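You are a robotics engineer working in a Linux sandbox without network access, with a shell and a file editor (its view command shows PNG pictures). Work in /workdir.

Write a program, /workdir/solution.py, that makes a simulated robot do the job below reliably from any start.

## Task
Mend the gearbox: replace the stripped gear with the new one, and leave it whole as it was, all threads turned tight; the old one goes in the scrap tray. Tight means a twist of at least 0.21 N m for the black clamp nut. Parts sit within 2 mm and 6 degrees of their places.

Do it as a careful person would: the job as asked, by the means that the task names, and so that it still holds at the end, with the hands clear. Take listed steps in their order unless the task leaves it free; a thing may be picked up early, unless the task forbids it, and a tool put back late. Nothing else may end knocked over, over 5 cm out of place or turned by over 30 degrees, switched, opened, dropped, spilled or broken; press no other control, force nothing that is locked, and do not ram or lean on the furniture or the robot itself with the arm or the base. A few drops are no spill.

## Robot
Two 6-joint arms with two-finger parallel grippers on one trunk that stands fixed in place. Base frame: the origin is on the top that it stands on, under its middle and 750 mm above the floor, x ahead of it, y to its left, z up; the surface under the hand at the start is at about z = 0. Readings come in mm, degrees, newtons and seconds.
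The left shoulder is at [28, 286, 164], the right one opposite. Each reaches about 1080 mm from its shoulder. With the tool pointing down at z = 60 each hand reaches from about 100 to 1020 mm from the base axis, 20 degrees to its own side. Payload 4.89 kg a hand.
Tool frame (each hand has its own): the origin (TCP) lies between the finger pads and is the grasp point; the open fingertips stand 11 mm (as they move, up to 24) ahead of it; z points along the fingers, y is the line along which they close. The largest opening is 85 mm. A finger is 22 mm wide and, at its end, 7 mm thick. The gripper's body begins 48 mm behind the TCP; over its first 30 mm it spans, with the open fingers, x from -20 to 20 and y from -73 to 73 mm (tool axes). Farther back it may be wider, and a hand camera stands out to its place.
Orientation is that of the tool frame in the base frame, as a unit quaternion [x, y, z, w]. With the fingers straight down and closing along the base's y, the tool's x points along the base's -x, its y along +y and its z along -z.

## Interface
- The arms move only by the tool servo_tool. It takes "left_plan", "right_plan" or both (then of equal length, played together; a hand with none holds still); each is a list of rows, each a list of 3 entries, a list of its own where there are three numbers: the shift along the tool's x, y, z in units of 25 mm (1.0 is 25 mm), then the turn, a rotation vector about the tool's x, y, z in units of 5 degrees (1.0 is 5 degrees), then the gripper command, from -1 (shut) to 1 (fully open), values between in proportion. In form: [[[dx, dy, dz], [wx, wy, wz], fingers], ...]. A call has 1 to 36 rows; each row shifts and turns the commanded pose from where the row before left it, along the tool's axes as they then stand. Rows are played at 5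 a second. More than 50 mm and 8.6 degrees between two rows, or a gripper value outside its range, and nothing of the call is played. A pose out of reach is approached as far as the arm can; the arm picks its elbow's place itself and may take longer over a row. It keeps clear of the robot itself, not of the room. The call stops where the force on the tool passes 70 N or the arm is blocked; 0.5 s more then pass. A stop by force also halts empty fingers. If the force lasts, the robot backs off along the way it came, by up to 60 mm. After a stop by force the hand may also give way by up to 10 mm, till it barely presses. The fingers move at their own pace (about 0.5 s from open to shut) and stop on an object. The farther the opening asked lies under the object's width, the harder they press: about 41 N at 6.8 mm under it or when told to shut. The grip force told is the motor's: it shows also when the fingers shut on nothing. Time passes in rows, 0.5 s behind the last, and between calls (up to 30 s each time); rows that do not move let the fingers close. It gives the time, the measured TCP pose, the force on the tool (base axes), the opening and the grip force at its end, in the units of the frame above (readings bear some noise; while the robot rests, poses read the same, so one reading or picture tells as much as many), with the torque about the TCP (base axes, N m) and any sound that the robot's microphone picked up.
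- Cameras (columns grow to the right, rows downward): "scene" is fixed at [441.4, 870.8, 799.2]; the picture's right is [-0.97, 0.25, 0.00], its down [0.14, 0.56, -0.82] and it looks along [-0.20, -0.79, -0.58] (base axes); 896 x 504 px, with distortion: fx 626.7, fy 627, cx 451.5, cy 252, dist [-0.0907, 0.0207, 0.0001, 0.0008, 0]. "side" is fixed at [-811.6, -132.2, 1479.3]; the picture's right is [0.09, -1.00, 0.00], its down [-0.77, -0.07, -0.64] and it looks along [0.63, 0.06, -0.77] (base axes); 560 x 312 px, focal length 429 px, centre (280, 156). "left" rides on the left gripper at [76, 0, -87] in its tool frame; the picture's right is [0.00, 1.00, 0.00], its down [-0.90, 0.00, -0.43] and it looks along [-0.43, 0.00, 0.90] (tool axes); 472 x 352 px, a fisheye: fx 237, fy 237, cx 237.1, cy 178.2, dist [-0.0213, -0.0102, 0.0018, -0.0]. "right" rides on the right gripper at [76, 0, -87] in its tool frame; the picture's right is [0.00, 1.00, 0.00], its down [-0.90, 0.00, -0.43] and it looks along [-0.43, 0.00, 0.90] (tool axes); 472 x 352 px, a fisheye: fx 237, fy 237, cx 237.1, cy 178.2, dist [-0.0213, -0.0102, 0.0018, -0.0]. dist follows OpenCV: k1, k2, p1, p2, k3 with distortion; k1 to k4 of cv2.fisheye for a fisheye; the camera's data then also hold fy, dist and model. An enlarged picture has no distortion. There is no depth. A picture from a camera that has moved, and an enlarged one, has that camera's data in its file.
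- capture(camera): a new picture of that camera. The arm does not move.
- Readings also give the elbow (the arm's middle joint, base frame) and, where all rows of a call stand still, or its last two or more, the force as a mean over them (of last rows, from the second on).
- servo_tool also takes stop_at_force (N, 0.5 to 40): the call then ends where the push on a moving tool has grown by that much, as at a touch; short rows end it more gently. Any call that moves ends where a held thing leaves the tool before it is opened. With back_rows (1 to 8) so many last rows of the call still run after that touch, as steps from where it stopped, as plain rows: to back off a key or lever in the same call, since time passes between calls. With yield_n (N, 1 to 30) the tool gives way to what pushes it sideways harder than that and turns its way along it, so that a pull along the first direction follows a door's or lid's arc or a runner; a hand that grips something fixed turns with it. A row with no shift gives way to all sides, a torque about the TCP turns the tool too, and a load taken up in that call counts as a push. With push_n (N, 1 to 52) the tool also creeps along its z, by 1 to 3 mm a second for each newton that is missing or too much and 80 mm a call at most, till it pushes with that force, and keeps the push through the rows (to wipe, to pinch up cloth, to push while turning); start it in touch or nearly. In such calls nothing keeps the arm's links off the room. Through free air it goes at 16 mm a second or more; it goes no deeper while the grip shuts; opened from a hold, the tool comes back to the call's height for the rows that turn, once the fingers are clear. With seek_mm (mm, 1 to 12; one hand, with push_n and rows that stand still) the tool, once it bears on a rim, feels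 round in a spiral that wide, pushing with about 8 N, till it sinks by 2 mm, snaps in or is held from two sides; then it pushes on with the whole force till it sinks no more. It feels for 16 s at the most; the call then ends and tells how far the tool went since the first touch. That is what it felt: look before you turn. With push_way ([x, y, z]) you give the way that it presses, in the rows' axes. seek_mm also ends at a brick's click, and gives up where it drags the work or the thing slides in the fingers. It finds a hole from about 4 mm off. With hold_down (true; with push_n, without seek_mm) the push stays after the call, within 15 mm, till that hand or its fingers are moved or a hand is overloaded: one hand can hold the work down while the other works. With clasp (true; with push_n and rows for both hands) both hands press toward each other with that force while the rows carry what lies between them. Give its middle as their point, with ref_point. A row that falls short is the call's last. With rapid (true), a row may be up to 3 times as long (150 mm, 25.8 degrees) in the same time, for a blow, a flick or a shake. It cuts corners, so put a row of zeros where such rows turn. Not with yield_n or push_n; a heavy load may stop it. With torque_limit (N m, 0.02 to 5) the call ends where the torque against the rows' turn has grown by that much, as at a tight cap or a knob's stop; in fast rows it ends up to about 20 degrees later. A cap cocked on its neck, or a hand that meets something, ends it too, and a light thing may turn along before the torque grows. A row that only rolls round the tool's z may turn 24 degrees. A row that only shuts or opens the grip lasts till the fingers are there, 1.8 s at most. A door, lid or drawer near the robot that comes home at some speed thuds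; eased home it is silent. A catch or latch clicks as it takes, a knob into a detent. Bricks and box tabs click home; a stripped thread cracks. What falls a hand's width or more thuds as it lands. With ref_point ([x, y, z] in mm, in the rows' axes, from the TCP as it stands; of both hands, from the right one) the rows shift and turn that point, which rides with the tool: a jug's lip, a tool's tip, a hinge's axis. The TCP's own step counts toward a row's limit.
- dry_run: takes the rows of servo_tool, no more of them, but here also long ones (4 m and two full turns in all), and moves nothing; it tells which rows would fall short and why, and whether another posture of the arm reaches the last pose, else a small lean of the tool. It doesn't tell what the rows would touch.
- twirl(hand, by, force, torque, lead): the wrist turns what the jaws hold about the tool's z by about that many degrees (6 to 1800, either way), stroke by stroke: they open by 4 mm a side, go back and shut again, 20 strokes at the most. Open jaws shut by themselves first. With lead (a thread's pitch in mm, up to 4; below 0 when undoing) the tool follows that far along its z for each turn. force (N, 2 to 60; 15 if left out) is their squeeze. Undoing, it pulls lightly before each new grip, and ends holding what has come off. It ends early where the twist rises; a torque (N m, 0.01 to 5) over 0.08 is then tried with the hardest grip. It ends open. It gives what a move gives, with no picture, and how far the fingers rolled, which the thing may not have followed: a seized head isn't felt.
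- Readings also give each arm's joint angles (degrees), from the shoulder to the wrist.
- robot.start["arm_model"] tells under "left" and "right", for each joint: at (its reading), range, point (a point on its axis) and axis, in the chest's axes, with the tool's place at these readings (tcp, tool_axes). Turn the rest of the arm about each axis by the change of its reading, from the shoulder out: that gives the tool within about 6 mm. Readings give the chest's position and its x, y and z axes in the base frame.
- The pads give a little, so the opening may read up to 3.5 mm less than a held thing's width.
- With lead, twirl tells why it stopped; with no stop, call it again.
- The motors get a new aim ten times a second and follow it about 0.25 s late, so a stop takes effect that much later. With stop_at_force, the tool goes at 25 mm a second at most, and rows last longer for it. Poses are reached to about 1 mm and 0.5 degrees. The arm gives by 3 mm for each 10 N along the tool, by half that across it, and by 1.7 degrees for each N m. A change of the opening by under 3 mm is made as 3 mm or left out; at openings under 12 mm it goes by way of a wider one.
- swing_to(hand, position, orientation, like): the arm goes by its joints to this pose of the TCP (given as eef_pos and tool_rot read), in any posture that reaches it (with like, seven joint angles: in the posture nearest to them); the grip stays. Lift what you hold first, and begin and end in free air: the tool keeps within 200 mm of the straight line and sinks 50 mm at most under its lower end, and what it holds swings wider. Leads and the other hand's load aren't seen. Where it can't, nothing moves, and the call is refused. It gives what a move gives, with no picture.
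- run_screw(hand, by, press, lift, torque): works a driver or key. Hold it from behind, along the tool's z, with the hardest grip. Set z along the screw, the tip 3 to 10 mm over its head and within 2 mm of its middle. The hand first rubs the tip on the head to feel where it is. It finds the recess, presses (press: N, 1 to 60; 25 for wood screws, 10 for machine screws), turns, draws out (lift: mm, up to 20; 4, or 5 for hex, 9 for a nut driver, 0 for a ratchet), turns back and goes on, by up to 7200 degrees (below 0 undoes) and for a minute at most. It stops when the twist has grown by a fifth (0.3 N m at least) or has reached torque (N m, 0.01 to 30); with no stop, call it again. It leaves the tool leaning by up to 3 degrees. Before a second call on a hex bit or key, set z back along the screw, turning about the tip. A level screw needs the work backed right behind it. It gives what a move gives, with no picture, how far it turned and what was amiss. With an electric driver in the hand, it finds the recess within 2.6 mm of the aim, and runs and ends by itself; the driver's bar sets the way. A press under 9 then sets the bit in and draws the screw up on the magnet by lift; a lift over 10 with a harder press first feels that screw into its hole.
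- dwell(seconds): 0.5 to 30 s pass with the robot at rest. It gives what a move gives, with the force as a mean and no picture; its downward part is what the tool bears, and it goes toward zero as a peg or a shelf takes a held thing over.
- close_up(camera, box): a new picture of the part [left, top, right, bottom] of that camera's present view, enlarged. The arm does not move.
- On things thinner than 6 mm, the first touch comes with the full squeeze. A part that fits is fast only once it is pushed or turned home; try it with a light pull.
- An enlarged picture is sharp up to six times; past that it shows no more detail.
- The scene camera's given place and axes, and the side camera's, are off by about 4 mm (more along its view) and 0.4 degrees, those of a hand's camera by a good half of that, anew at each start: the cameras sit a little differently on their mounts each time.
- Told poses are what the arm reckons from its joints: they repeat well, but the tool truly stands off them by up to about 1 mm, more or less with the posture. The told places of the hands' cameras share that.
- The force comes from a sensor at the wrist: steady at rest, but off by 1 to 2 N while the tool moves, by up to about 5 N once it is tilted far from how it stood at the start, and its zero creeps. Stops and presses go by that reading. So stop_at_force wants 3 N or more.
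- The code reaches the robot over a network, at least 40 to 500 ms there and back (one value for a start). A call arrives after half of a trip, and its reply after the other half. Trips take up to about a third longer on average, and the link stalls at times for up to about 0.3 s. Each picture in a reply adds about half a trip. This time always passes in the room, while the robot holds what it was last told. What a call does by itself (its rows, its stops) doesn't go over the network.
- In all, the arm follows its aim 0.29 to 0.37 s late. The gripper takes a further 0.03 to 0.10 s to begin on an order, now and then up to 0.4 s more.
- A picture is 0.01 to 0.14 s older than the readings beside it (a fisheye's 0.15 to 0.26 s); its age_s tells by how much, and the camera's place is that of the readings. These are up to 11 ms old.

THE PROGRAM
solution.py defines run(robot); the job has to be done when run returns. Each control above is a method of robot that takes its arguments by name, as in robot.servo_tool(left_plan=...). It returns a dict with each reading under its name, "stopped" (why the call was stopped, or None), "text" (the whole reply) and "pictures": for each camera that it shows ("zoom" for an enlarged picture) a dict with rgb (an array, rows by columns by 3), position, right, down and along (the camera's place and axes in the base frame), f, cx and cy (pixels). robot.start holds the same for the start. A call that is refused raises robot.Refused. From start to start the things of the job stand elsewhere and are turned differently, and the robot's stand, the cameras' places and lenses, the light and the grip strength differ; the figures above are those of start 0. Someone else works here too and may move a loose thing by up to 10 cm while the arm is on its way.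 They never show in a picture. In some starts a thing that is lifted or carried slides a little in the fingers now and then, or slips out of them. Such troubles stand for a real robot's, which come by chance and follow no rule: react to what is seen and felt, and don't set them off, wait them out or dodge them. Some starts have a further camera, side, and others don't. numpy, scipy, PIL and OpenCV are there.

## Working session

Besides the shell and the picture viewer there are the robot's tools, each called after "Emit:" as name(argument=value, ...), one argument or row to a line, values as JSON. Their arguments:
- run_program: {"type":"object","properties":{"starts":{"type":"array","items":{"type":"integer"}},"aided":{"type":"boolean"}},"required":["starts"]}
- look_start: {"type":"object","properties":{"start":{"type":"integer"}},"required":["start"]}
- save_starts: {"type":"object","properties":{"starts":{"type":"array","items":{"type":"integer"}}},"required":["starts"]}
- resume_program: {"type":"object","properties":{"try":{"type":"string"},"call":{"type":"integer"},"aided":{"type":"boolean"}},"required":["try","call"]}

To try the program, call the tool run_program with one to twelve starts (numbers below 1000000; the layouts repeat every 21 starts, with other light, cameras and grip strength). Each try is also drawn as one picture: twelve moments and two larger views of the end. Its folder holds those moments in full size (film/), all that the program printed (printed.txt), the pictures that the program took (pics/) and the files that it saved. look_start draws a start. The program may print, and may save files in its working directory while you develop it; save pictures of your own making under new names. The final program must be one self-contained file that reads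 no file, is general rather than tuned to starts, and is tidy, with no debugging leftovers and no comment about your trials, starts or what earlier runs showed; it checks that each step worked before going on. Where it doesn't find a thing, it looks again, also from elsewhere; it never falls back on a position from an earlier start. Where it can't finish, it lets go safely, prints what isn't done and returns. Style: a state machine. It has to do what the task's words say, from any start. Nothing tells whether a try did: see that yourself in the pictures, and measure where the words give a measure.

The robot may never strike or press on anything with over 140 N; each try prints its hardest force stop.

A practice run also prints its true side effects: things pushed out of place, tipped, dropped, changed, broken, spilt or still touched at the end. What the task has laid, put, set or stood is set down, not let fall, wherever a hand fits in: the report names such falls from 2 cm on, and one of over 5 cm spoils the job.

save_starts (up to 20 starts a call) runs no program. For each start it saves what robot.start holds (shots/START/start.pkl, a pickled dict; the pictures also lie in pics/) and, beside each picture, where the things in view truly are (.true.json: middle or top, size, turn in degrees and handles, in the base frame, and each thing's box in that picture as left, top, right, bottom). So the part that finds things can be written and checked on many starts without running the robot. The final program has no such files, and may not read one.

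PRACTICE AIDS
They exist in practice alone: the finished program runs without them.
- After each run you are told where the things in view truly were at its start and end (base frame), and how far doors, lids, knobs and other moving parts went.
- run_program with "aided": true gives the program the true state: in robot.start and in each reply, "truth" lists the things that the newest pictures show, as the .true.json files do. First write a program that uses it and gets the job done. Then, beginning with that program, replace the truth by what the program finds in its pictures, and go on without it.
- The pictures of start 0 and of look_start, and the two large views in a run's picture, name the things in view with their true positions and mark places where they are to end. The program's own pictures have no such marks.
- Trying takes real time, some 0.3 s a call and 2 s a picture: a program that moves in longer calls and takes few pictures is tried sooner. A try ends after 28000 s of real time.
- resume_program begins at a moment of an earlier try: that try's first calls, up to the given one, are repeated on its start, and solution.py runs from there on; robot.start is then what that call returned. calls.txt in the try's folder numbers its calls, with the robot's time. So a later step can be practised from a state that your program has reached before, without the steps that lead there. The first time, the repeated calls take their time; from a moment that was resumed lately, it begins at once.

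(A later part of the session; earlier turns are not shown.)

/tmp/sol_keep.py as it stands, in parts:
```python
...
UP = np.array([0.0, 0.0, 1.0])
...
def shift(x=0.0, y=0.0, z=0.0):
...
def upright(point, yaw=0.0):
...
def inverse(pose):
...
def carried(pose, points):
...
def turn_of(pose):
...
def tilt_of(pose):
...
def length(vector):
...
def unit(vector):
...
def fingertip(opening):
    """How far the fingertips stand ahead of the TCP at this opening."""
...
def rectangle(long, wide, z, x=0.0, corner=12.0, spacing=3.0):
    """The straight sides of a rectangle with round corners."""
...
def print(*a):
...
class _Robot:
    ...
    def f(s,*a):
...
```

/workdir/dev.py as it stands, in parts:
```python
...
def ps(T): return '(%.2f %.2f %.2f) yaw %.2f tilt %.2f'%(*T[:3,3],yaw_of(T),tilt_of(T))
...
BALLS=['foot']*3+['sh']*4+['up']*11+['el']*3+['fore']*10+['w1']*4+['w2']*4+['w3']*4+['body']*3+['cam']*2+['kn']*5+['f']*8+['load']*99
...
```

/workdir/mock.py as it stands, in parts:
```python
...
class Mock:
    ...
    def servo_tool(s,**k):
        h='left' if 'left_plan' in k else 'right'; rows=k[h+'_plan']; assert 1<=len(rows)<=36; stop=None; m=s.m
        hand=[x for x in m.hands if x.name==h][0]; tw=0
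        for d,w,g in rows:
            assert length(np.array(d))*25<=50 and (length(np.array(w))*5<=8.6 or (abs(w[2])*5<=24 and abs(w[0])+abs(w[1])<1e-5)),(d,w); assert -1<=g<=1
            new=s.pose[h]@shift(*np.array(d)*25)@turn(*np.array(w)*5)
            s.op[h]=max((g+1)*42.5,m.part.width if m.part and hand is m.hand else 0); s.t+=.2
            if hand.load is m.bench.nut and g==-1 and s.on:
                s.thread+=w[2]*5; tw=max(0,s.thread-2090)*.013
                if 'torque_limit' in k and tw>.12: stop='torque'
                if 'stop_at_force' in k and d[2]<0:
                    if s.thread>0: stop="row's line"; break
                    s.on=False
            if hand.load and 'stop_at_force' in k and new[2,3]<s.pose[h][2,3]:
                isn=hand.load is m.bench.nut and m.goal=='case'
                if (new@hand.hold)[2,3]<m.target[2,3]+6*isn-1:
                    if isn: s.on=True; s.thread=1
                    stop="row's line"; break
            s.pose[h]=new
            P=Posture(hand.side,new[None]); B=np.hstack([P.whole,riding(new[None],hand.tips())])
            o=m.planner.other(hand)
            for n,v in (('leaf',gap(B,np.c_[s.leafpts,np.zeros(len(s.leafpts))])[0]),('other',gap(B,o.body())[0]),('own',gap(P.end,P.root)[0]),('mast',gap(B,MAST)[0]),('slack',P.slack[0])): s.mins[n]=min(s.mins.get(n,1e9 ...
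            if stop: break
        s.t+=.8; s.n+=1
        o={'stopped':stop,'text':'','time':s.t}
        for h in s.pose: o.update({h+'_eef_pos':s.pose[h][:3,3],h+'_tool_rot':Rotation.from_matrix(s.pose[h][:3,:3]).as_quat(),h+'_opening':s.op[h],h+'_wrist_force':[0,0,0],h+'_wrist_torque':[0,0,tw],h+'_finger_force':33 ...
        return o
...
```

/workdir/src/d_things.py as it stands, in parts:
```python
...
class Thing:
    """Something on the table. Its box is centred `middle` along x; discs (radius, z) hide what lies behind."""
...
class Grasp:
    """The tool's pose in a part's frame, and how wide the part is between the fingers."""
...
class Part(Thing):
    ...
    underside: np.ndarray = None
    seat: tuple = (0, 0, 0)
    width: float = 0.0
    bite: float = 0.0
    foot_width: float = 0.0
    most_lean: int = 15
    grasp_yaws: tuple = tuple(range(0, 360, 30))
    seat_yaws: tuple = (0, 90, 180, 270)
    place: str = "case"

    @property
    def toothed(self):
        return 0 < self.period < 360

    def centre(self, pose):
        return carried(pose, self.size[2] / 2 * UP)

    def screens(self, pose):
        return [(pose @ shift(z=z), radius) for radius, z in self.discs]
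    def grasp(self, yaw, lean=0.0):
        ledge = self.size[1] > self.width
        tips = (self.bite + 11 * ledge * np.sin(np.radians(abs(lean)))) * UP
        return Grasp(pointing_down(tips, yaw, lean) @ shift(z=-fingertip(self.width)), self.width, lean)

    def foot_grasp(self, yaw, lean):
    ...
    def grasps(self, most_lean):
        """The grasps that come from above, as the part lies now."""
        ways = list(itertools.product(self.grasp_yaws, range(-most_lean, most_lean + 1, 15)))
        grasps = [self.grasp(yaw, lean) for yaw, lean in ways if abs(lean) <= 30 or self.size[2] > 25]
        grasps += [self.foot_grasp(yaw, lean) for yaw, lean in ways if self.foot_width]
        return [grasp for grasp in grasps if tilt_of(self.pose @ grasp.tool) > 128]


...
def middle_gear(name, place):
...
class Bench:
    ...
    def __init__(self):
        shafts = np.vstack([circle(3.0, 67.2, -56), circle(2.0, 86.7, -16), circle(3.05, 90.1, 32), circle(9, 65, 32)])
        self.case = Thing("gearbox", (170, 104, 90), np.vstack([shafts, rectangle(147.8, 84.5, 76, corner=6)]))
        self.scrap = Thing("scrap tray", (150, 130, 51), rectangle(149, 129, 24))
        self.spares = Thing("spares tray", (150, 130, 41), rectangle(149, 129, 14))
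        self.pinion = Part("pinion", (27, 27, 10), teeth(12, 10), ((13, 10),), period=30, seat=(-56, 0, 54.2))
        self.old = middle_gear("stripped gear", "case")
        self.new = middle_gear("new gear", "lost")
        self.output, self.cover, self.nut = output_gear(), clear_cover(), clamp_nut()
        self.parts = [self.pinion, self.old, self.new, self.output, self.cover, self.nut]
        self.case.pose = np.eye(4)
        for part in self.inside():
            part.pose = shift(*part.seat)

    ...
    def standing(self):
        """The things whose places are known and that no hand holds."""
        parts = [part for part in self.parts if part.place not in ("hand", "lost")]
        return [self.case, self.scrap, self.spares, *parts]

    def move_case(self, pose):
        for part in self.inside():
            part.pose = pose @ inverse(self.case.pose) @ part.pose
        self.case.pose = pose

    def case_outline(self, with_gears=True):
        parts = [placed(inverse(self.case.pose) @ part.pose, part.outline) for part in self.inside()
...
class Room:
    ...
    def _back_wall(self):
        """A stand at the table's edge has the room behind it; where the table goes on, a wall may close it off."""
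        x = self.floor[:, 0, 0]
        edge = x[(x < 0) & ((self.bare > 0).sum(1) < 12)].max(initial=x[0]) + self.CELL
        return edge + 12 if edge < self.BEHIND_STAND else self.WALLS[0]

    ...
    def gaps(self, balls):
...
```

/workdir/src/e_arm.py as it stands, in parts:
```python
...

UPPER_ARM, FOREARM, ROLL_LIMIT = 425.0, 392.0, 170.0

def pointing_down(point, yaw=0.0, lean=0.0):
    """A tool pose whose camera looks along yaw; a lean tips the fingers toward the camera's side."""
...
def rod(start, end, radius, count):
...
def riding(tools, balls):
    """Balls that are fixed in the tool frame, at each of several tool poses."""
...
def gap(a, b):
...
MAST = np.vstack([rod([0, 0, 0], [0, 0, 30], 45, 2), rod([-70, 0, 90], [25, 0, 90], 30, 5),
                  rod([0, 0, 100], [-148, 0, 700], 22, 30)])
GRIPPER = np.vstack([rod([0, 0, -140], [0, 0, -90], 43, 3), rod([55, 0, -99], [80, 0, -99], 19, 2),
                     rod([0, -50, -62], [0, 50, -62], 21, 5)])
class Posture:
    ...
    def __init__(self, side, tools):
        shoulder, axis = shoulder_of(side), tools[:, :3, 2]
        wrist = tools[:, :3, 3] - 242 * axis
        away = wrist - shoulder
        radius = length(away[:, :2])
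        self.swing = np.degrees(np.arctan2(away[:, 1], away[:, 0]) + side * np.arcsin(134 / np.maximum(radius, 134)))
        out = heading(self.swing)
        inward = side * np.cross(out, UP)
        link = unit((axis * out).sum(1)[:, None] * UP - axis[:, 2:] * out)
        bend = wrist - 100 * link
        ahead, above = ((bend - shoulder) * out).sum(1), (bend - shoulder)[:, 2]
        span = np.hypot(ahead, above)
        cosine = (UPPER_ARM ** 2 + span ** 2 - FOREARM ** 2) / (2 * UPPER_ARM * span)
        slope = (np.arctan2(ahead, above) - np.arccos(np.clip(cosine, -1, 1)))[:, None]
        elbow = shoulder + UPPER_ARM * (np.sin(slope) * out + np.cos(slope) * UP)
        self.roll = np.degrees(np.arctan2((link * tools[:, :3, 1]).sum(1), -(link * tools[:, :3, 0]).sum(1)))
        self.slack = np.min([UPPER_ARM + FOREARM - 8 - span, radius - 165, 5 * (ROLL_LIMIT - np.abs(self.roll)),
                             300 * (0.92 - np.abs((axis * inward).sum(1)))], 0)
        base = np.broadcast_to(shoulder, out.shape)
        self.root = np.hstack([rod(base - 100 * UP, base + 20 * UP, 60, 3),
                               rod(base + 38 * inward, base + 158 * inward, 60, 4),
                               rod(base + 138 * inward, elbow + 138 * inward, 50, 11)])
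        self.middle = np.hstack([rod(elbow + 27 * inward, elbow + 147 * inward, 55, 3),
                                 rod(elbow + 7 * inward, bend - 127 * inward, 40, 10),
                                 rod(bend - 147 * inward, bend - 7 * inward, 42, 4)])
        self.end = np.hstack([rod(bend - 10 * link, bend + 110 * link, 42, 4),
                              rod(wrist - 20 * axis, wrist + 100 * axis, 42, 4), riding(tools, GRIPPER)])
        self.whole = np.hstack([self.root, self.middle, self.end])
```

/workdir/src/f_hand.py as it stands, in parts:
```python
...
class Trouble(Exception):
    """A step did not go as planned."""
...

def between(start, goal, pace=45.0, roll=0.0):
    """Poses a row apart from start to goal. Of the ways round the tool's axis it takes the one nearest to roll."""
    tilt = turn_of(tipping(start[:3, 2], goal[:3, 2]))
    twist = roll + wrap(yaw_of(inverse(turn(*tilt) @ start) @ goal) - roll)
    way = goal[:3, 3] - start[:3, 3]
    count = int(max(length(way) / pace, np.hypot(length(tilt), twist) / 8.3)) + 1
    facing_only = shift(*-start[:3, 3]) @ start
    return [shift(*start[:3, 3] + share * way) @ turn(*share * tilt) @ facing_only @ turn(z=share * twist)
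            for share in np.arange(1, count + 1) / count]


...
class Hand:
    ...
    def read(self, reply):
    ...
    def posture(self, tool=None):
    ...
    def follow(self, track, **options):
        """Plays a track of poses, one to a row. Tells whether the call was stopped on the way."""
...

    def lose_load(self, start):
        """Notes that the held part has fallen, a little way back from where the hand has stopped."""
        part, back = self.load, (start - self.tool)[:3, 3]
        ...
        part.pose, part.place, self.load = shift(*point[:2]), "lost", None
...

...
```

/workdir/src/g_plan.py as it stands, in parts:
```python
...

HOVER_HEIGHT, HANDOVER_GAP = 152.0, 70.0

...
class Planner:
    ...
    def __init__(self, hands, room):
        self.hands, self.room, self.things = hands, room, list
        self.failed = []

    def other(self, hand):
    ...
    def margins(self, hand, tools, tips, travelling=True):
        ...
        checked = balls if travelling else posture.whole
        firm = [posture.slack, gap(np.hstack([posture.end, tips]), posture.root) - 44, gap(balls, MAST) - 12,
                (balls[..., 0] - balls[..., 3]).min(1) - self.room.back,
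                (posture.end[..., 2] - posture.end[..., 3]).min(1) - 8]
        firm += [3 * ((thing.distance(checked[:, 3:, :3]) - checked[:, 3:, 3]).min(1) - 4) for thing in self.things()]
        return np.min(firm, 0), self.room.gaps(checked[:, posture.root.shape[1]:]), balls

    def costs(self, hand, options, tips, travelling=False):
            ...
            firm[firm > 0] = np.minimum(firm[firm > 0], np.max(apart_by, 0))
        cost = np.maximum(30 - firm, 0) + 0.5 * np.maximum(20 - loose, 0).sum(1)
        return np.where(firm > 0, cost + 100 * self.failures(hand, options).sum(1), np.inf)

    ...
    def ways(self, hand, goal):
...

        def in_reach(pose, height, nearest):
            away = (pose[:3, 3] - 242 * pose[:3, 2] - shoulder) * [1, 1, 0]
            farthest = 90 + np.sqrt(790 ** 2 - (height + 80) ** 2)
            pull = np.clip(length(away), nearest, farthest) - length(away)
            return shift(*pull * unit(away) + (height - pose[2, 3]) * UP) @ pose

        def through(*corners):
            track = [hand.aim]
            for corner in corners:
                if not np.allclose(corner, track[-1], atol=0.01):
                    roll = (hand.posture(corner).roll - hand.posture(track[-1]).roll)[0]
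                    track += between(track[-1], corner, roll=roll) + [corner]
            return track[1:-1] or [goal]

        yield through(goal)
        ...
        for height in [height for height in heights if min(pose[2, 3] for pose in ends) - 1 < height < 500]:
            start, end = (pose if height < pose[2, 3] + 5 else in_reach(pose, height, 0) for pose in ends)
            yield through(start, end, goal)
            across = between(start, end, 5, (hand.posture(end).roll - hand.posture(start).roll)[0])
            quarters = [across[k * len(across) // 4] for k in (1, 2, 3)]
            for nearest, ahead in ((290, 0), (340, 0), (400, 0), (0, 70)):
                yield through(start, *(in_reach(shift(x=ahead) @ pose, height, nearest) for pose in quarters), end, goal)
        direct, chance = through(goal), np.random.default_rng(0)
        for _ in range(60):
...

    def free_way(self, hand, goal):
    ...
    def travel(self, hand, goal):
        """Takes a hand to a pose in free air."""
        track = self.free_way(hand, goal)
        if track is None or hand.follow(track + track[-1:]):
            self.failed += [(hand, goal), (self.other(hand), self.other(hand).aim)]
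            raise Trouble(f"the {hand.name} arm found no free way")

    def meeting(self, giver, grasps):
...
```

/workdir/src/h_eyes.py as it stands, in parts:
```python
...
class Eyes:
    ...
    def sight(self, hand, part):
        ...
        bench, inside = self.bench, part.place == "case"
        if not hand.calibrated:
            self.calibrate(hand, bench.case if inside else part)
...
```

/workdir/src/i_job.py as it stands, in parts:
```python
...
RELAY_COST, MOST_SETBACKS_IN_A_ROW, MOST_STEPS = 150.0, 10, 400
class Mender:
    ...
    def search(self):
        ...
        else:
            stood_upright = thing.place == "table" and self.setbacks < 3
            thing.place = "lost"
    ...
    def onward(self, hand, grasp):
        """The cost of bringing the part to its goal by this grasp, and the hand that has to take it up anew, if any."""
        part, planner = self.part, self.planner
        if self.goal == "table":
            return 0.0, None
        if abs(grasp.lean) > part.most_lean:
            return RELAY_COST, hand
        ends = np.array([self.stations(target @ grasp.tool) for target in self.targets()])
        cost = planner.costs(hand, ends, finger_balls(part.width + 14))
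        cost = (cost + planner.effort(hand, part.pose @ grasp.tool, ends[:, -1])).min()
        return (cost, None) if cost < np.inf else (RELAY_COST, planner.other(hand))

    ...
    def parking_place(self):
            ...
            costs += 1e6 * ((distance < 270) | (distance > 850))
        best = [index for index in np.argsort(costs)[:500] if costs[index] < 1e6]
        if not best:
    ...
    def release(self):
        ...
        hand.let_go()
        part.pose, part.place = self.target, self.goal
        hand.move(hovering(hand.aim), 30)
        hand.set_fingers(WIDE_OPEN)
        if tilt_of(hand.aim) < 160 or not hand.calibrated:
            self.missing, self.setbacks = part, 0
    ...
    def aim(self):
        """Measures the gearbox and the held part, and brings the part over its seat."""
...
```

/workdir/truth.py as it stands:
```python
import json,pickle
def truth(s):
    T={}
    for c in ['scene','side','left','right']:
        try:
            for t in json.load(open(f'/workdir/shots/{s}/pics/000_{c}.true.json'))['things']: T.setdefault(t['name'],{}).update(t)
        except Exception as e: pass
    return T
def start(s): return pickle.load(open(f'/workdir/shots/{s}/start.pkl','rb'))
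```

```bash
cd /workdir && python3 - <<'E'
import re
def sub(f,old,new):
    s=open('src/'+f).read(); assert s.count(old)==1,(f,old,s.count(old)); open('src/'+f,'w').write(s.replace(old,new))
sub('e_arm.py','''        self.root = np.hstack([rod(base - 100 * UP, base + 20 * UP, 60, 3),
                               rod(base + 38 * inward, base + 158 * inward, 60, 4),
                               rod(base + 138 * inward, elbow + 138 * inward, 50, 11)])
        self.middle = np.hstack([rod(elbow + 27 * inward, elbow + 147 * inward, 55, 3),
                                 rod(elbow + 7 * inward, bend - 127 * inward, 40, 10),
                                 rod(bend - 147 * inward, bend - 7 * inward, 42, 4)])
        self.end = np.hstack([rod(bend - 10 * link, bend + 110 * link, 42, 4),
                              rod(wrist - 20 * axis, wrist + 100 * axis, 42, 4), riding(tools, GRIPPER)])
''','''        self.root = np.hstack([rod(base - 110 * UP, base - 60 * UP, 70, 2), rod(base, base + 138 * inward, 81, 2),
                               rod(base + 138 * inward, elbow + 138 * inward, 60, 11)])
        self.middle = np.hstack([rod(elbow + 7 * inward, elbow + 60 * inward, 70, 2),
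                                 rod(elbow + 7 * inward, bend - 127 * inward, 55, 10),
                                 rod(bend - 140 * inward, bend - 20 * inward, 50, 4)])
        self.end = np.hstack([rod(bend - 25 * link, bend + 100 * link, 46, 4),
                              rod(wrist - 20 * axis, wrist + 100 * axis, 44, 4), riding(tools, GRIPPER)])
''')
sub('d_things.py','''        self.case = Thing("gearbox", (170, 104, 90), np.vstack([shafts, rectangle(147.8, 84.5, 76, corner=6)]))
''','''        self.case = Thing("gearbox", (170, 104, 76), np.vstack([shafts, rectangle(147.8, 84.5, 76, corner=6)]))
        self.shafts = Thing("shafts", (56, 8, 92), shafts, middle=8)
''')
sub('d_things.py','''        return [self.case, self.scrap, self.spares, *parts]''','''        return [self.case, self.shafts, self.scrap, self.spares, *parts]''')
sub('d_things.py','''        self.case.pose = pose

''','''        self.case.pose = self.shafts.pose = pose

''')
sub('d_things.py','''        return edge + 12 if edge''','''        return edge if edge''')
sub('d_things.py','''        ledge = self.size[1] > self.width
        tips = (self.bite + 11 * ledge * np.sin(np.radians(abs(lean)))) * UP
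        return Grasp(pointing_down(tips, yaw, lean) @ shift(z=-fingertip(self.width)), self.width, lean)
''','''        """The more the fingers lean, the nearer to their lower corners they take the part."""
        aside = lean / 5
        tips = (self.bite + (11 - abs(aside)) * np.sin(np.radians(abs(lean)))) * UP
        return Grasp(pointing_down(tips, yaw, lean) @ shift(-aside, 0, -fingertip(self.width)), self.width, lean)
''')
sub('d_things.py','''for yaw, lean in ways if abs(lean) <= 30 or self.size[2] > 25]''','''for yaw, lean in ways]''')
sub('d_things.py','''    place: str = "case"
''','''    place: str = "case"
    relays: int = 0
''')
s=open('src/g_plan.py').read()
s=s.replace(' - 36',' - ARM_GAP').replace('posture.root) - 44, gap(balls, MAST) - 12','posture.root) - ARM_GAP - 4, gap(balls, MAST) - 6')
s=s.replace('HOVER_HEIGHT, HANDOVER_GAP = 152.0, 70.0','HOVER_HEIGHT, HANDOVER_GAP, ARM_GAP = 152.0, 70.0, 20.0')
open('src/g_plan.py','w').write(s)
sub('g_plan.py','''        self.failed = []
''','''        self.failed, self.bumps = [], []
''')
sub('g_plan.py','''for thing in self.things()]
''','''for thing in self.things()]
        firm += [length(tools[:, :3, 3] - point) - 60 for who, point in self.bumps if who is hand]
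''')
sub('g_plan.py','''        track = self.free_way(hand, goal)
        if track is None or hand.follow(track + track[-1:]):
            self.failed += [(hand, goal), (self.other(hand), self.other(hand).aim)]
            raise Trouble(f"the {hand.name} arm found no free way")
''','''        start, track = hand.aim, self.free_way(hand, goal)
        if track and not hand.follow(track + track[-1:]):
            return
        if track:
            self.bumps.append((hand, hand.aim[:3, 3]))
            hand.retrace([start, *track])
        self.failed += [(hand, goal), (self.other(hand), self.other(hand).aim)]
        raise Trouble(f"the {hand.name} arm found no free way")
''')
sub('f_hand.py','''    def lose_load(self, start):''','''    def retrace(self, track):
        """Goes a few rows back along a track on which it was stopped."""
        nearest = np.argmin([length((pose - self.aim)[:3, 3]) + length(turn_of(inverse(pose) @ self.aim))
                             for pose in track])
        self.follow(track[max(nearest - 3, 0):max(nearest, 1)][::-1])

    def lose_load(self, start):''')
sub('i_job.py','''        part, planner = self.part, self.planner
        if self.goal == "table":
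            return 0.0, None
        if abs(grasp.lean) > part.most_lean:
            return RELAY_COST, hand
''','''        part, planner = self.part, self.planner
        relay = RELAY_COST * (1 + 2 * part.relays)
        if self.goal == "table":
            return 0.0, None
        if self.goal == "case" and abs(grasp.lean) > part.most_lean:
            return relay, hand
''')
sub('i_job.py','''else (RELAY_COST, planner.other(hand))''','''else (relay, planner.other(hand))''')
sub('i_job.py','''        part.pose, part.place = self.target, self.goal
''','''        part.pose, part.place, part.relays = self.target, self.goal, part.relays + bool(self.taker)
''')
sub('i_job.py','''        if tilt_of(hand.aim) < 160 or not hand.calibrated:''','''        if not hand.calibrated:''')
sub('i_job.py','''thing.place == "table" and self.setbacks < 3''','''thing.place in ("table", "scrap") and self.setbacks < 3''')
E
sed -i "s/^BALLS=.*/BALLS=['foot']*2+['sh']*2+['up']*11+['el']*2+['fore']*10+['w1']*4+['w2']*4+['w3']*4+['body']*3+['cam']*2+['kn']*5+['f']*8+['load']*99/; s/j+18/j+15/g" dev.py
python3 - <<'E'
from dev import *
p=middle_gear('g','table')
for l in (-45,-30,-15,0,15,30,45):
    g=p.grasp(0,l); print(l,carried(g.tool,[[11,0,fingertip(26.6)],[-11,0,fingertip(26.6)]]).round(1).tolist())
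E
cat > mockall.sh <<'E'
#!/bin/bash
cd /workdir; export OMP_NUM_THREADS=1 OPENBLAS_NUM_THREADS=1
timeout 570 python3 mock.py 13 12 11 10 17 0 9 1 2 3 > /tmp/m1.txt 2>&1 &
timeout 570 python3 mock.py 4 5 6 7 8 14 15 16 18 19 20 > /tmp/m2.txt 2>&1; wait; cat /tmp/m1.txt /tmp/m2.txt | uniq -c | cut -c6-230
E
chmod +x mockall.sh; ./mockall.sh
```

```text
-45 [[-14.1, 0.0, -1.9], [1.4, 0.0, 13.6]]
-30 [[-14.7, 0.0, 4.8], [4.3, 0.0, 15.8]]
-15 [[-13.5, 0.0, 9.2], [7.7, 0.0, 14.9]]
0 [[-11.0, 0.0, 10.8], [11.0, 0.0, 10.8]]
15 [[-7.7, 0.0, 14.9], [13.5, 0.0, 9.2]]
30 [[-4.3, 0.0, 15.8], [14.7, 0.0, 4.8]]
45 [[-1.4, 0.0, 13.6], [14.1, 0.0, -1.9]]
 1 13 OK t485 n223 cpu34 -190.0 30 19 50 77 15 cla:l>(430,-20) cov:l>(350,-20) out:l>(530,0) str:l>(210,40) str:r>s new:l>c out:l>c cov:l>c cla:l>c
10 set_down: the left arm found no free way
 1 12 FAIL t359 n199 cpu44 -360.0 50 24 78 34 17 cla:r>(250,280) cov:r15>(250,120) out:r15>(250,-80) str:r>(290,220) str:l30>(150,0)
 2 set_down: the right arm found no free way
 1 11 OK t512 n272 cpu30 -190.0 25 17 122 51 22 cla:l>(190,-20) cov:l>(390,220) out:l>(250,-220) str:l>s new:r>(250,-80) new:l>c out:l>c cov:l>c cla:l>c
 1 10 OK t476 n217 cpu45 -190.0 26 22 67 87 15 cla:l>(250,-160) cov:l>(530,20) out:l>(390,-20) str:l>(530,200) str:r15>s new:l>c out:l>c cov:l>c cla:l>c
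 1 17 OK t395 n176 cpu24 -110.0 14 240 147 158 15 cla:l>(490,0) cov:l>(570,-60) out:l>(570,60) str:l15>s new:r15>c out:l>c cov:l>c cla:l>c
 1 0 OK t466 n228 cpu24 -190.0 29 45 117 27 15 cla:r>(270,80) cov:r>(290,-120) out:r>(290,0) str:l>s new:r>c out:r>c cov:l>c cla:l>c
 1 9 OK t448 n225 cpu23 -190.0 30 21 132 37 15 cla:r>(290,-100) cov:r>(270,380) out:r>(270,0) str:l>s new:r>c out:r>c cov:r>c cla:r>c
 1 1 OK t428 n175 cpu28 -190.0 27 26 94 72 15 cla:r>(390,-240) cov:r>(250,-100) out:r>(390,-320) str:l>s new:r>c out:r>c cov:r>c cla:r>c
 1 2 OK t407 n176 cpu22 -190.0 45 31 90 56 15 cla:r>(290,-140) cov:r>(390,-320) out:r>(250,380) str:l>s new:r>c out:r>c cov:r>c cla:r>c
 1 3 OK t448 n228 cpu18 -190.0 20 29 135 48 15 cla:l>(290,-220) cov:l>(270,-20) out:l>(210,-220) str:l>s new:r>c out:l>c cov:l>c cla:l>c
 1 4 OK t442 n219 cpu14 -190.0 25 53 116 46 15 cla:r>(250,140) cov:r>(290,-120) out:r>(170,200) str:l>s new:r>c out:r>c cov:r>c cla:r>c
 1 5 OK t418 n180 cpu26 -190.0 17 28 118 34 15 cla:r>(350,300) cov:r>(370,200) out:r>(250,320) str:l>s new:r>c out:r>c cov:l>c cla:r>c
 1 6 OK t484 n239 cpu19 -190.0 -21 23 114 40 15 cla:r>(270,400) cov:r>(410,260) out:r>(250,-100) str:l>s new:r>c out:r>c cov:l>c cla:r>c
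 1 7 OK t412 n189 cpu15 -190.0 53 21 115 66 15 cla:l>(270,-20) cov:l>(390,240) out:l>(190,20) str:l>s new:r15>c out:l>c cov:l>c cla:l>c
 1 8 OK t423 n180 cpu19 -190.0 50 21 132 62 15 cla:l>(210,0) cov:l>(450,220) out:l>(290,-20) str:l>s new:r15>c out:l>c cov:l>c cla:l>c
 1 14 OK t445 n217 cpu22 -190.0 40 47 101 36 15 cla:r>(330,-100) cov:r>(370,-240) out:r>(270,140) str:l>s new:r>c out:r>c cov:r>c cla:r>c
 1 15 OK t453 n218 cpu21 -190.0 -23 26 125 23 15 cla:r>(390,-220) cov:l>(450,-340) out:l>(230,60) str:l>s new:r>c out:l>c cov:l>c cla:r>c
 1 16 OK t409 n177 cpu21 -190.0 22 60 119 77 15 cla:r>(290,-120) cov:r>(290,200) out:r>(370,380) str:l>s new:r>c out:r>c cov:r>c cla:r>c
 1 18 OK t451 n220 cpu27 -190.0 49 63 129 67 15 cla:r>(310,-120) cov:r>(430,-260) out:r>(310,-20) str:l>s new:r>c out:r>c cov:r>c cla:r>c
 1 19 OK t403 n176 cpu17 -190.0 28 46 116 41 15 cla:r>(270,380) cov:r>(290,-120) out:r>(110,120) str:l>s new:r>c out:r>c cov:r>c cla:r>c
 1 20 OK t449 n199 cpu30 -190.0 39 30 86 42 15 cla:r>(370,-240) cov:r>(390,-340) out:r>(130,-40) str:l>s new:r>c out:r>c cov:r>c cla:r>c
```

```bash
cd /workdir && sed -i 's/shift(-aside, 0, -fingertip/shift(aside, 0, -fingertip/' src/d_things.py && python3 - <<'E'
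s=open('mock.py').read()
s=s.replace("""            if stop: break
        s.t+=.8""","""            if os.environ.get('LEAF'):
                gl=np.array([gap(B[:,i:i+1],np.c_[s.leafpts,np.zeros(len(s.leafpts))])[0] for i in range(B.shape[1])]) if gap(B,np.c_[s.leafpts,np.zeros(len(s.leafpts))])[0]<float(os.environ['LEAF']) else None
                if gl is not None:
                    import traceback; i=gl.argmin(); print('LEAF',h,round(gl[i]),BALLS[i],B[0,i].round(),'room',m.room.gaps(B)[0,i].round(),ps(new),[f.name for f in traceback.extract_stack()[3:-1]])
            if stop: break
        s.t+=.8""")
open('mock.py','w').write(s)
E
export OMP_NUM_THREADS=1; (LEAF=8 python3 mock.py 6 15 > /tmp/m1.txt &  WHY=1 python3 mock.py 12 > /tmp/m2.txt;  WHY=1 python3 mock.py 11 >> /tmp/m2.txt; wait); cat /tmp/m1.txt /tmp/m2.txt | cut -c1-220
```

```text
LEAF right 4 w1 [461.  96. 311.  50.] room -20.0 (410.00 260.00 68.65) yaw 1.00 tilt 180.00 ['set_down', 'move', 'go', 'follow']
LEAF right 4 w1 [461.  96. 311.  50.] room -20.0 (410.00 260.00 68.65) yaw 1.00 tilt 180.00 ['set_down', 'move', 'go', 'follow']
LEAF right 0 w1 [461.  96. 306.  50.] room -24.0 (410.00 260.00 63.65) yaw 1.00 tilt 180.00 ['set_down', 'feel', 'follow']
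LEAF right -4 w1 [461.  96. 301.  50.] room -28.0 (410.00 260.00 58.65) yaw 1.00 tilt 180.00 ['set_down', 'feel', 'follow']
LEAF right -8 w1 [461.  96. 296.  50.] room -32.0 (410.00 260.00 53.65) yaw 1.00 tilt 180.00 ['set_down', 'feel', 'follow']
LEAF right -11 w1 [461.  96. 291.  50.] room -35.0 (410.00 260.00 48.65) yaw 1.00 tilt 180.00 ['set_down', 'feel', 'follow']
LEAF right -14 w1 [461.  96. 286.  50.] room -38.0 (410.00 260.00 43.65) yaw 1.00 tilt 180.00 ['set_down', 'feel', 'follow']
LEAF right -17 w1 [461.  96. 281.  50.] room -41.0 (410.00 260.00 38.65) yaw 1.00 tilt 180.00 ['set_down', 'feel', 'follow']
LEAF right -17 w1 [461.  96. 281.  50.] room -41.0 (410.00 260.00 38.65) yaw 1.00 tilt 180.00 ['set_down', 'feel', 'follow']
LEAF right -18 w1 [461.  96. 279.  50.] room -42.0 (410.00 260.00 36.77) yaw 1.00 tilt 180.00 ['set_down', 'feel', 'follow']
LEAF right -19 w1 [461.  96. 277.  50.] room -43.0 (410.00 260.00 34.90) yaw 1.00 tilt 180.00 ['set_down', 'feel', 'follow']
LEAF right -19 w1 [461.  96. 275.  50.] room -43.0 (410.00 260.00 33.02) yaw 1.00 tilt 180.00 ['set_down', 'feel', 'follow']
LEAF right -20 w1 [461.  96. 273.  50.] room -44.0 (410.00 260.00 31.15) yaw 1.00 tilt 180.00 ['set_down', 'feel', 'follow']
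LEAF right -21 w1 [461.  96. 271.  50.] room -45.0 (410.00 260.00 29.27) yaw 1.00 tilt 180.00 ['set_down', 'feel', 'follow']
LEAF right -21 w1 [461.  96. 271.  50.] room -45.0 (410.00 260.00 29.27) yaw 1.00 tilt 180.00 ['release', 'release', 'let_go', 'set_fingers', 'follow']
LEAF right -8 w1 [461.  96. 296.  50.] room -31.0 (410.00 260.00 53.83) yaw 1.00 tilt 180.00 ['release', 'release', 'move', 'go', 'follow']
6 OK t484 n239 cpu24 -190.0 -21 23 114 40 15 cla:r>(270,400) cov:r>(410,260) out:r>(250,-100) str:l>s new:r>c out:r>c cov:l>c cla:r>c
LEAF left 5 fore [ 468. -150.  315.   55.] room -9.0 (450.00 -340.00 64.21) yaw 150.00 tilt 180.00 ['set_down', 'feel', 'follow']
LEAF left 2 fore [ 468. -150.  311.   55.] room -11.0 (450.00 -340.00 59.93) yaw 150.00 tilt 180.00 ['set_down', 'feel', 'follow']
LEAF left -1 fore [ 468. -150.  308.   55.] room -14.0 (450.00 -340.00 55.64) yaw 150.00 tilt 180.00 ['set_down', 'feel', 'follow']
LEAF left -5 fore [ 443. -116.  314.   55.] room -19.0 (450.00 -340.00 51.36) yaw 150.00 tilt 180.00 ['set_down', 'feel', 'follow']
LEAF left -8 fore [ 444. -116.  310.   55.] room -22.0 (450.00 -340.00 47.07) yaw 150.00 tilt 180.00 ['set_down', 'feel', 'follow']
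LEAF left -12 fore [ 444. -116.  307.   55.] room -25.0 (450.00 -340.00 42.79) yaw 150.00 tilt 180.00 ['set_down', 'feel', 'follow']
LEAF left -15 fore [ 444. -116.  303.   55.] room -28.0 (450.00 -340.00 38.50) yaw 150.00 tilt 180.00 ['set_down', 'feel', 'follow']
LEAF left -15 fore [ 444. -116.  303.   55.] room -28.0 (450.00 -340.00 38.50) yaw 150.00 tilt 180.00 ['set_down', 'feel', 'follow']
LEAF left -17 fore [ 444. -116.  301.   55.] room -29.0 (450.00 -340.00 36.62) yaw 150.00 tilt 180.00 ['set_down', 'feel', 'follow']
LEAF left -18 fore [ 444. -117.  300.   55.] room -31.0 (450.00 -340.00 34.75) yaw 150.00 tilt 180.00 ['set_down', 'feel', 'follow']
LEAF left -20 fore [ 444. -117.  298.   55.] room -32.0 (450.00 -340.00 32.87) yaw 150.00 tilt 180.00 ['set_down', 'feel', 'follow']
LEAF left -21 fore [ 444. -117.  297.   55.] room -33.0 (450.00 -340.00 31.00) yaw 150.00 tilt 180.00 ['set_down', 'feel', 'follow']
LEAF left -23 fore [ 444. -117.  295.   55.] room -34.0 (450.00 -340.00 29.12) yaw 150.00 tilt 180.00 ['set_down', 'feel', 'follow']
LEAF left -23 fore [ 444. -117.  295.   55.] room -34.0 (450.00 -340.00 29.12) yaw 150.00 tilt 180.00 ['release', 'release', 'let_go', 'set_fingers', 'follow']
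LEAF left -3 fore [ 468. -150.  306.   55.] room -15.0 (450.00 -340.00 53.70) yaw 150.00 tilt 180.00 ['release', 'release', 'move', 'go', 'follow']
LEAF left -9 fore [ 444. -116.  310.   55.] room -23.0 (450.00 -340.00 46.50) yaw 150.00 tilt 180.00 ['take', 'move', 'go', 'follow']
LEAF left -9 fore [ 444. -116.  310.   55.] room -23.0 (450.00 -340.00 46.50) yaw 150.00 tilt 180.00 ['take', 'move', 'go', 'follow']
LEAF left -12 fore [ 444. -116.  306.   55.] room -26.0 (450.00 -340.00 42.00) yaw 150.00 tilt 180.00 ['take', 'feel', 'follow']
LEAF left -16 fore [ 444. -116.  302.   55.] room -29.0 (450.00 -340.00 37.50) yaw 150.00 tilt 180.00 ['take', 'feel', 'follow']
LEAF left -20 fore [ 444. -117.  298.   55.] room -32.0 (450.00 -340.00 33.00) yaw 150.00 tilt 180.00 ['take', 'feel', 'follow']
LEAF left -23 fore [ 444. -117.  295.   55.] room -34.0 (450.00 -340.00 28.50) yaw 150.00 tilt 180.00 ['take', 'feel', 'follow']
LEAF left -23 fore [ 444. -117.  295.   55.] room -34.0 (450.00 -340.00 28.50) yaw 150.00 tilt 180.00 ['take', 'feel', 'follow']
LEAF left -23 fore [ 444. -117.  295.   55.] room -34.0 (450.00 -340.00 28.50) yaw 150.00 tilt 180.00 ['take', 'grip', 'set_fingers', 'follow']
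LEAF left -3 fore [ 443. -116.  315.   55.] room -18.0 (450.00 -340.00 53.20) yaw 150.00 tilt 180.00 ['lift', 'move', 'go', 'follow']
15 OK t453 n218 cpu25 -190.0 -23 26 125 23 15 cla:r>(390,-220) cov:l>(450,-340) out:l>(230,60) str:l>s new:r>c out:l>c cov:l>c cla:r>c
from (285.90 214.75 152.00) yaw 52.00 tilt 150.00 [87.92] to (81.39 739.19 152.00) yaw 7.00 tilt 150.00 [-50.3]
13 z152 firm -142 (104 9) slack -142 mast -71 other 127 short 185 el [-333.  259.  169.]
13 z152 firm -142 (104 9) slack -142 mast -71 other 127 short 185 el [-333.  259.  169.]
60 z152 firm -35 (104 9) slack -20 mast 52 other 247 short 153 load [476. 536. 124.]
61 z152 firm -39 (104 9) slack -39 mast 108 other 310 short 183 load [522. 534. 124.]
62 z152 firm -45 (104 9) slack -45 mast 174 other 282 short 186 load [520. 576. 121.]
58 z152 firm -95 (104 9) slack -77 mast -88 other 127 short 163 el [476. 316. 192.]
19 z200 firm -142 (104 9) slack -142 mast -71 other 120 short 156 el [-331.  260.  211.]
66 z200 firm -35 (104 9) slack -20 mast 35 other 241 short 136 load [464. 508. 171.]
67 z200 firm -39 (104 9) slack -39 mast 83 other 291 short 139 load [491. 479. 167.]
68 z200 firm -45 (104 9) slack -45 mast 141 other 282 short 143 load [472. 585. 164.]
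64 z200 firm -91 (104 9) slack -77 mast -85 other 120 short 138 el [462. 285. 229.]
21 z260 firm -142 (104 9) slack -142 mast -81 other 130 short 134 el [-287.  181.  219.]
68 z260 firm -35 (104 9) slack -20 mast 30 other 243 short 84 load [415. 461. 223.]
69 z260 firm -39 (104 9) slack -39 mast 70 other 282 short 86 load [457. 415. 220.]
70 z260 firm -45 (104 9) slack -45 mast 120 other 281 short 85 load [415. 650. 222.]
66 z260 firm -93 (104 9) slack -77 mast -87 other 130 short 117 el [-98.  29. 221.]
23 z330 firm -142 (104 9) slack -142 mast -70 other 157 short 94 el [-278.  187.  273.]
70 z330 firm -35 (104 9) slack -20 mast 37 other 251 short 21 load [376. 387. 286.]
71 z330 firm -39 (104 9) slack -39 mast 70 other 283 short 21 load [414. 370. 286.]
72 z330 firm -45 (104 9) slack -45 mast 114 other 281 short 20 load [356. 675. 287.]
68 z330 firm -78 (104 9) slack -77 mast -72 other 156 short 93 el [-116.   49.  274.]
27 z420 firm -142 (104 9) slack -142 mast -54 other 184 short 32 el [-260.  199.  335.]
74 z420 firm -35 (104 9) slack -20 mast 57 other 271 short -3 el [-118.  490.  548.]
75 z420 firm -39 (104 9) slack -39 mast 86 other 298 short -3 el [-118.  490.  548.]
from (314.87 -184.63 650.00) yaw -160.00 tilt 180.00 [-0.] to (464.52 -539.66 650.00) yaw 145.00 tilt 180.00 [-0.]
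9 z650 firm 22 (48 22) slack 22 mast 182 other 13 short -3 el [  23. -423.  587.]
14 z801 firm -99 (48 22) slack -99 mast 182 other 13 short -3 el [  32. -423.  588.]
19 z694 firm -51 (48 22) slack -51 mast 182 other 13 short -3 el [  -2. -367.  585.]
18 z701 firm -18 (48 22) slack -18 mast 182 other 13 short -3 el [  12. -401.  586.]
16 z773 firm -62 (48 22) slack -62 mast 182 other 13 short -3 el [  44. -418.  589.]
15 z725 firm -28 (48 22) slack -28 mast 182 other 13 short -3 el [  31. -360.  588.]
16 z815 firm -135 (48 22) slack -135 mast 182 other 13 short -3 el [  78. -357.  588.]
20 z836 firm -175 (48 22) slack -175 mast 182 other 13 short -3 el [  33. -420.  588.]
16 z737 firm -77 (48 22) slack -77 mast 182 other 13 short -3 el [  22. -366.  588.]
19 z831 firm -140 (48 22) slack -140 mast 182 other 13 short -3 el [  21. -416.  587.]
22 z820 firm -125 (48 22) slack -125 mast 182 other 13 short -3 el [  69. -361.  589.]
15 z666 firm -21 (48 22) slack -21 mast 182 other 13 short -3 el [  43. -417.  589.]
17 z723 firm -51 (48 22) slack -51 mast 182 other -2 short -3 el [  50. -417.  589.]
19 z800 firm -117 (48 22) slack -117 mast 182 other 13 short -3 el [  21. -370.  588.]
15 z727 firm -14 (48 22) slack -14 mast 182 other 13 short -3 el [  35. -419.  588.]
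15 z779 firm -63 (48 22) slack -63 mast 182 other 13 short -3 el [  32. -423.  588.]
17 z717 firm -56 (48 22) slack -56 mast 182 other 13 short -3 el [ -26. -385.  583.]
16 z769 firm -108 (48 22) slack -108 mast 182 other 13 short -3 el [  32. -423.  588.]
17 z715 firm -31 (48 22) slack -31 mast 182 other 13 short -3 el [  13. -354.  586.]
14 z728 firm -3 (48 22) slack -3 mast 182 other 13 short -3 el [  22. -368.  588.]
20 z782 firm -102 (48 22) slack -102 mast 182 other 13 short -3 el [  50. -411.  589.]
14 z735 firm -42 (48 22) slack -42 mast 182 other 11 short -3 el [  52. -415.  589.]
18 z785 firm -99 (48 22) slack -99 mast 182 other 13 short -3 el [  62. -360.  589.]
20 z731 firm -36 (48 22) slack -36 mast 182 other 13 short -3 el [  28. -414.  588.]
```

```bash
cd /workdir && cat > ed.py <<'E'
def sub(f,old,new):
    s=open('/workdir/src/'+f).read(); assert s.count(old)==1,(f,old,s.count(old)); open('/workdir/src/'+f,'w').write(s.replace(old,new))
E
python3 - <<'E'
from ed import sub
sub('f_hand.py','''def between(start, goal, pace=45.0, roll=0.0):''','''def between(start, goal, pace=45.0, roll=0.0, count=None):''')
sub('f_hand.py','''    count = int(max(length(way)''','''    count = count or int(max(length(way)''')
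sub('g_plan.py','''        def in_reach(pose, height, nearest):
            away = (pose[:3, 3] - 242 * pose[:3, 2] - shoulder) * [1, 1, 0]
            farthest = 90 + np.sqrt(790 ** 2 - (height + 80) ** 2)
            pull = np.clip(length(away), nearest, farthest) - length(away)
            return shift(*pull * unit(away) + (height - pose[2, 3]) * UP) @ pose

        def through(*corners):
            track = [hand.aim]
            for corner in corners:
                if not np.allclose(corner, track[-1], atol=0.01):
                    roll = (hand.posture(corner).roll - hand.posture(track[-1]).roll)[0]
                    track += between(track[-1], corner, roll=roll) + [corner]
            return track[1:-1] or [goal]
''','''        def lifted(pose, height):
            away = (carried(pose, -WRIST * UP) - shoulder) * [1, 1, 0]
            pull = max(length(away) - 90 - np.sqrt(790 ** 2 - (height + 80) ** 2), 0)
            return shift(*(height - pose[2, 3]) * UP - pull * unit(away)) @ pose

        def roll(start, end):
            return (hand.posture(end).roll - hand.posture(start).roll)[0]

        def round_shoulder(start, end, bulge):
            swings = np.linspace(hand.posture(start).swing[0], hand.posture(end).swing[0], 5)
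            frames = [upright(shoulder, swing) for swing in swings]
            first, last = (inverse(frames[k]) @ pose @ shift(z=-WRIST) for k, pose in ((0, start), (-1, end)))
            wrists = between(first, last, roll=roll(start, end), count=4)
            return [frame @ shift(x=bulge) @ wrist @ shift(z=WRIST) for frame, wrist in zip(frames[1:-1], wrists)]

        def through(*corners):
            track = [hand.aim]
            for corner in corners:
                if not np.allclose(corner, track[-1], atol=0.01):
                    track += between(track[-1], corner, roll=roll(track[-1], corner)) + [corner]
            return track[1:-1] or [goal]
''')
sub('g_plan.py','''in_reach(pose, height, 0) for pose in ends)''','''lifted(pose, height) for pose in ends)''')
sub('g_plan.py','''            across = between(start, end, 5, (hand.posture(end).roll - hand.posture(start).roll)[0])
            quarters = [across[k * len(across) // 4] for k in (1, 2, 3)]
            for nearest, ahead in ((290, 0), (340, 0), (400, 0), (0, 70)):
                yield through(start, *(in_reach(shift(x=ahead) @ pose, height, nearest) for pose in quarters), end, goal)
''','''            yield through(start, shift(x=70) @ between(start, end, roll=roll(start, end), count=2)[0], end, goal)
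            for bulge in (0, 70):
                yield through(start, *round_shoulder(start, end, bulge), end, goal)
''')
sub('e_arm.py','UPPER_ARM, FOREARM, ROLL_LIMIT = 425.0, 392.0, 170.0','UPPER_ARM, FOREARM, WRIST, ROLL_LIMIT = 425.0, 392.0, 242.0, 170.0')
sub('e_arm.py','- 242 * axis','- WRIST * axis')
sub('g_plan.py','''0.5 * np.maximum(20 - loose, 0).sum(1)''','''(0.5 * np.maximum(20 - loose, 0) + 3 * np.maximum(-5 - loose, 0)).sum(1)''')
sub('i_job.py','np.argsort(costs)[:500]','np.argsort(costs)[:120 * len(yaws)]')
E
./mockall.sh
```

```text
 1 13 OK t486 n224 cpu49 -190.0 23 19 50 77 15 cla:l>(430,-20) cov:l>(350,-20) out:l>(550,-40) str:l>(210,40) str:r>s new:l>c out:l>c cov:l15>c cla:l>c
 1 12 FAIL t1344 n792 cpu238 -360.0 50 21 45 25 17 cla:r>(250,280) cov:r15>(250,120) out:r15>(250,-80) str:r>(290,220) str:l45>s new:l15>(290,220) new:r15>c out:r15>c cov:r15>c cla:r>(250,140) cla:r>(250,140) cla:r>(250,140) 
 2 set_down: the right arm found no free way
 1 11 OK t507 n272 cpu38 -190.0 25 17 122 51 22 cla:l>(190,-20) cov:l>(390,220) out:l>(250,-220) str:l>s new:r>(250,-80) new:l>c out:l>c cov:l>c cla:l>c
 1 10 OK t474 n217 cpu49 -190.0 26 22 61 87 15 cla:l>(250,-160) cov:l>(530,20) out:l>(390,-20) str:l>(250,120) str:r15>s new:l>c out:l>c cov:l>c cla:l>c
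 1 17 OK t393 n176 cpu26 -110.0 14 259 143 158 15 cla:l>(490,0) cov:l>(570,-60) out:l>(570,80) str:l15>s new:r15>c out:l>c cov:l>c cla:l>c
 1 0 OK t460 n228 cpu26 -190.0 29 25 117 27 15 cla:r>(270,80) cov:r>(290,-120) out:r>(290,0) str:l15>s new:r>c out:r>c cov:l>c cla:l>c
 1 9 OK t442 n225 cpu21 -190.0 37 30 132 37 15 cla:r>(290,-100) cov:r>(270,380) out:r>(270,0) str:l>s new:r>c out:r>c cov:r>c cla:r>c
 1 1 OK t426 n175 cpu27 -190.0 27 27 94 72 15 cla:r>(390,-240) cov:r>(250,-100) out:r>(390,-320) str:l>s new:r>c out:r>c cov:r>c cla:r>c
 1 2 OK t406 n176 cpu22 -190.0 37 23 90 56 15 cla:r>(290,-140) cov:r>(390,-320) out:r>(250,380) str:l>s new:r>c out:r>c cov:r>c cla:r>c
 1 3 OK t444 n228 cpu21 -190.0 20 29 135 48 15 cla:l>(290,-220) cov:l>(270,-20) out:l>(210,-220) str:l>s new:r>c out:l>c cov:l>c cla:l>c
 1 4 OK t438 n219 cpu20 -190.0 25 24 116 46 15 cla:r>(250,140) cov:r>(290,-120) out:r>(170,200) str:l>s new:r>c out:r>c cov:r>c cla:r>c
 1 5 OK t401 n176 cpu36 -190.0 30 28 141 34 15 cla:r>(350,300) cov:r>(350,220) out:r>(250,320) str:l>s new:r>c out:r>c cov:r>c cla:r>c
 1 6 OK t457 n230 cpu24 -190.0 59 22 114 25 15 cla:r>(270,400) cov:r>(350,380) out:r>(250,-100) str:l>s new:r15>c out:r>c cov:r15>c cla:r>c
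 1 7 OK t410 n189 cpu22 -190.0 53 21 115 66 15 cla:l>(270,-20) cov:l>(390,240) out:l>(190,20) str:l>s new:r15>c out:l>c cov:l>c cla:l>c
 1 8 OK t425 n179 cpu25 -190.0 50 21 126 77 15 cla:l>(210,0) cov:l>(450,220) out:l>(290,-20) str:l15>s new:r15>c out:l>c cov:l>c cla:l>c
 1 14 OK t440 n217 cpu25 -190.0 40 27 101 36 15 cla:r>(330,-100) cov:r>(370,-240) out:r>(270,140) str:l>s new:r>c out:r>c cov:r>c cla:r>c
 1 15 OK t465 n217 cpu34 -190.0 1 22 78 20 15 cla:r>(390,-220) cov:l>(390,400) out:l>(230,60) str:l>s new:r15>c out:l>c cov:l>c cla:r>c
 1 16 OK t405 n177 cpu18 -190.0 42 22 119 74 15 cla:r>(290,-120) cov:r>(290,200) out:r>(330,400) str:l>s new:r>c out:r>c cov:r>c cla:r>c
 1 18 OK t450 n220 cpu21 -190.0 49 23 129 67 15 cla:r>(310,-120) cov:r>(430,-260) out:r>(310,-20) str:l>s new:r>c out:r>c cov:r>c cla:r>c
 1 19 OK t403 n176 cpu17 -190.0 28 23 116 36 15 cla:r>(270,380) cov:r>(290,-120) out:r>(210,420) str:l>s new:r>c out:r15>c cov:r>c cla:r>c
 1 20 OK t452 n199 cpu21 -190.0 43 26 105 42 15 cla:r>(370,-240) cov:r>(410,-320) out:r>(130,-40) str:l>s new:r>c out:r>c cov:r>c cla:r>c
```

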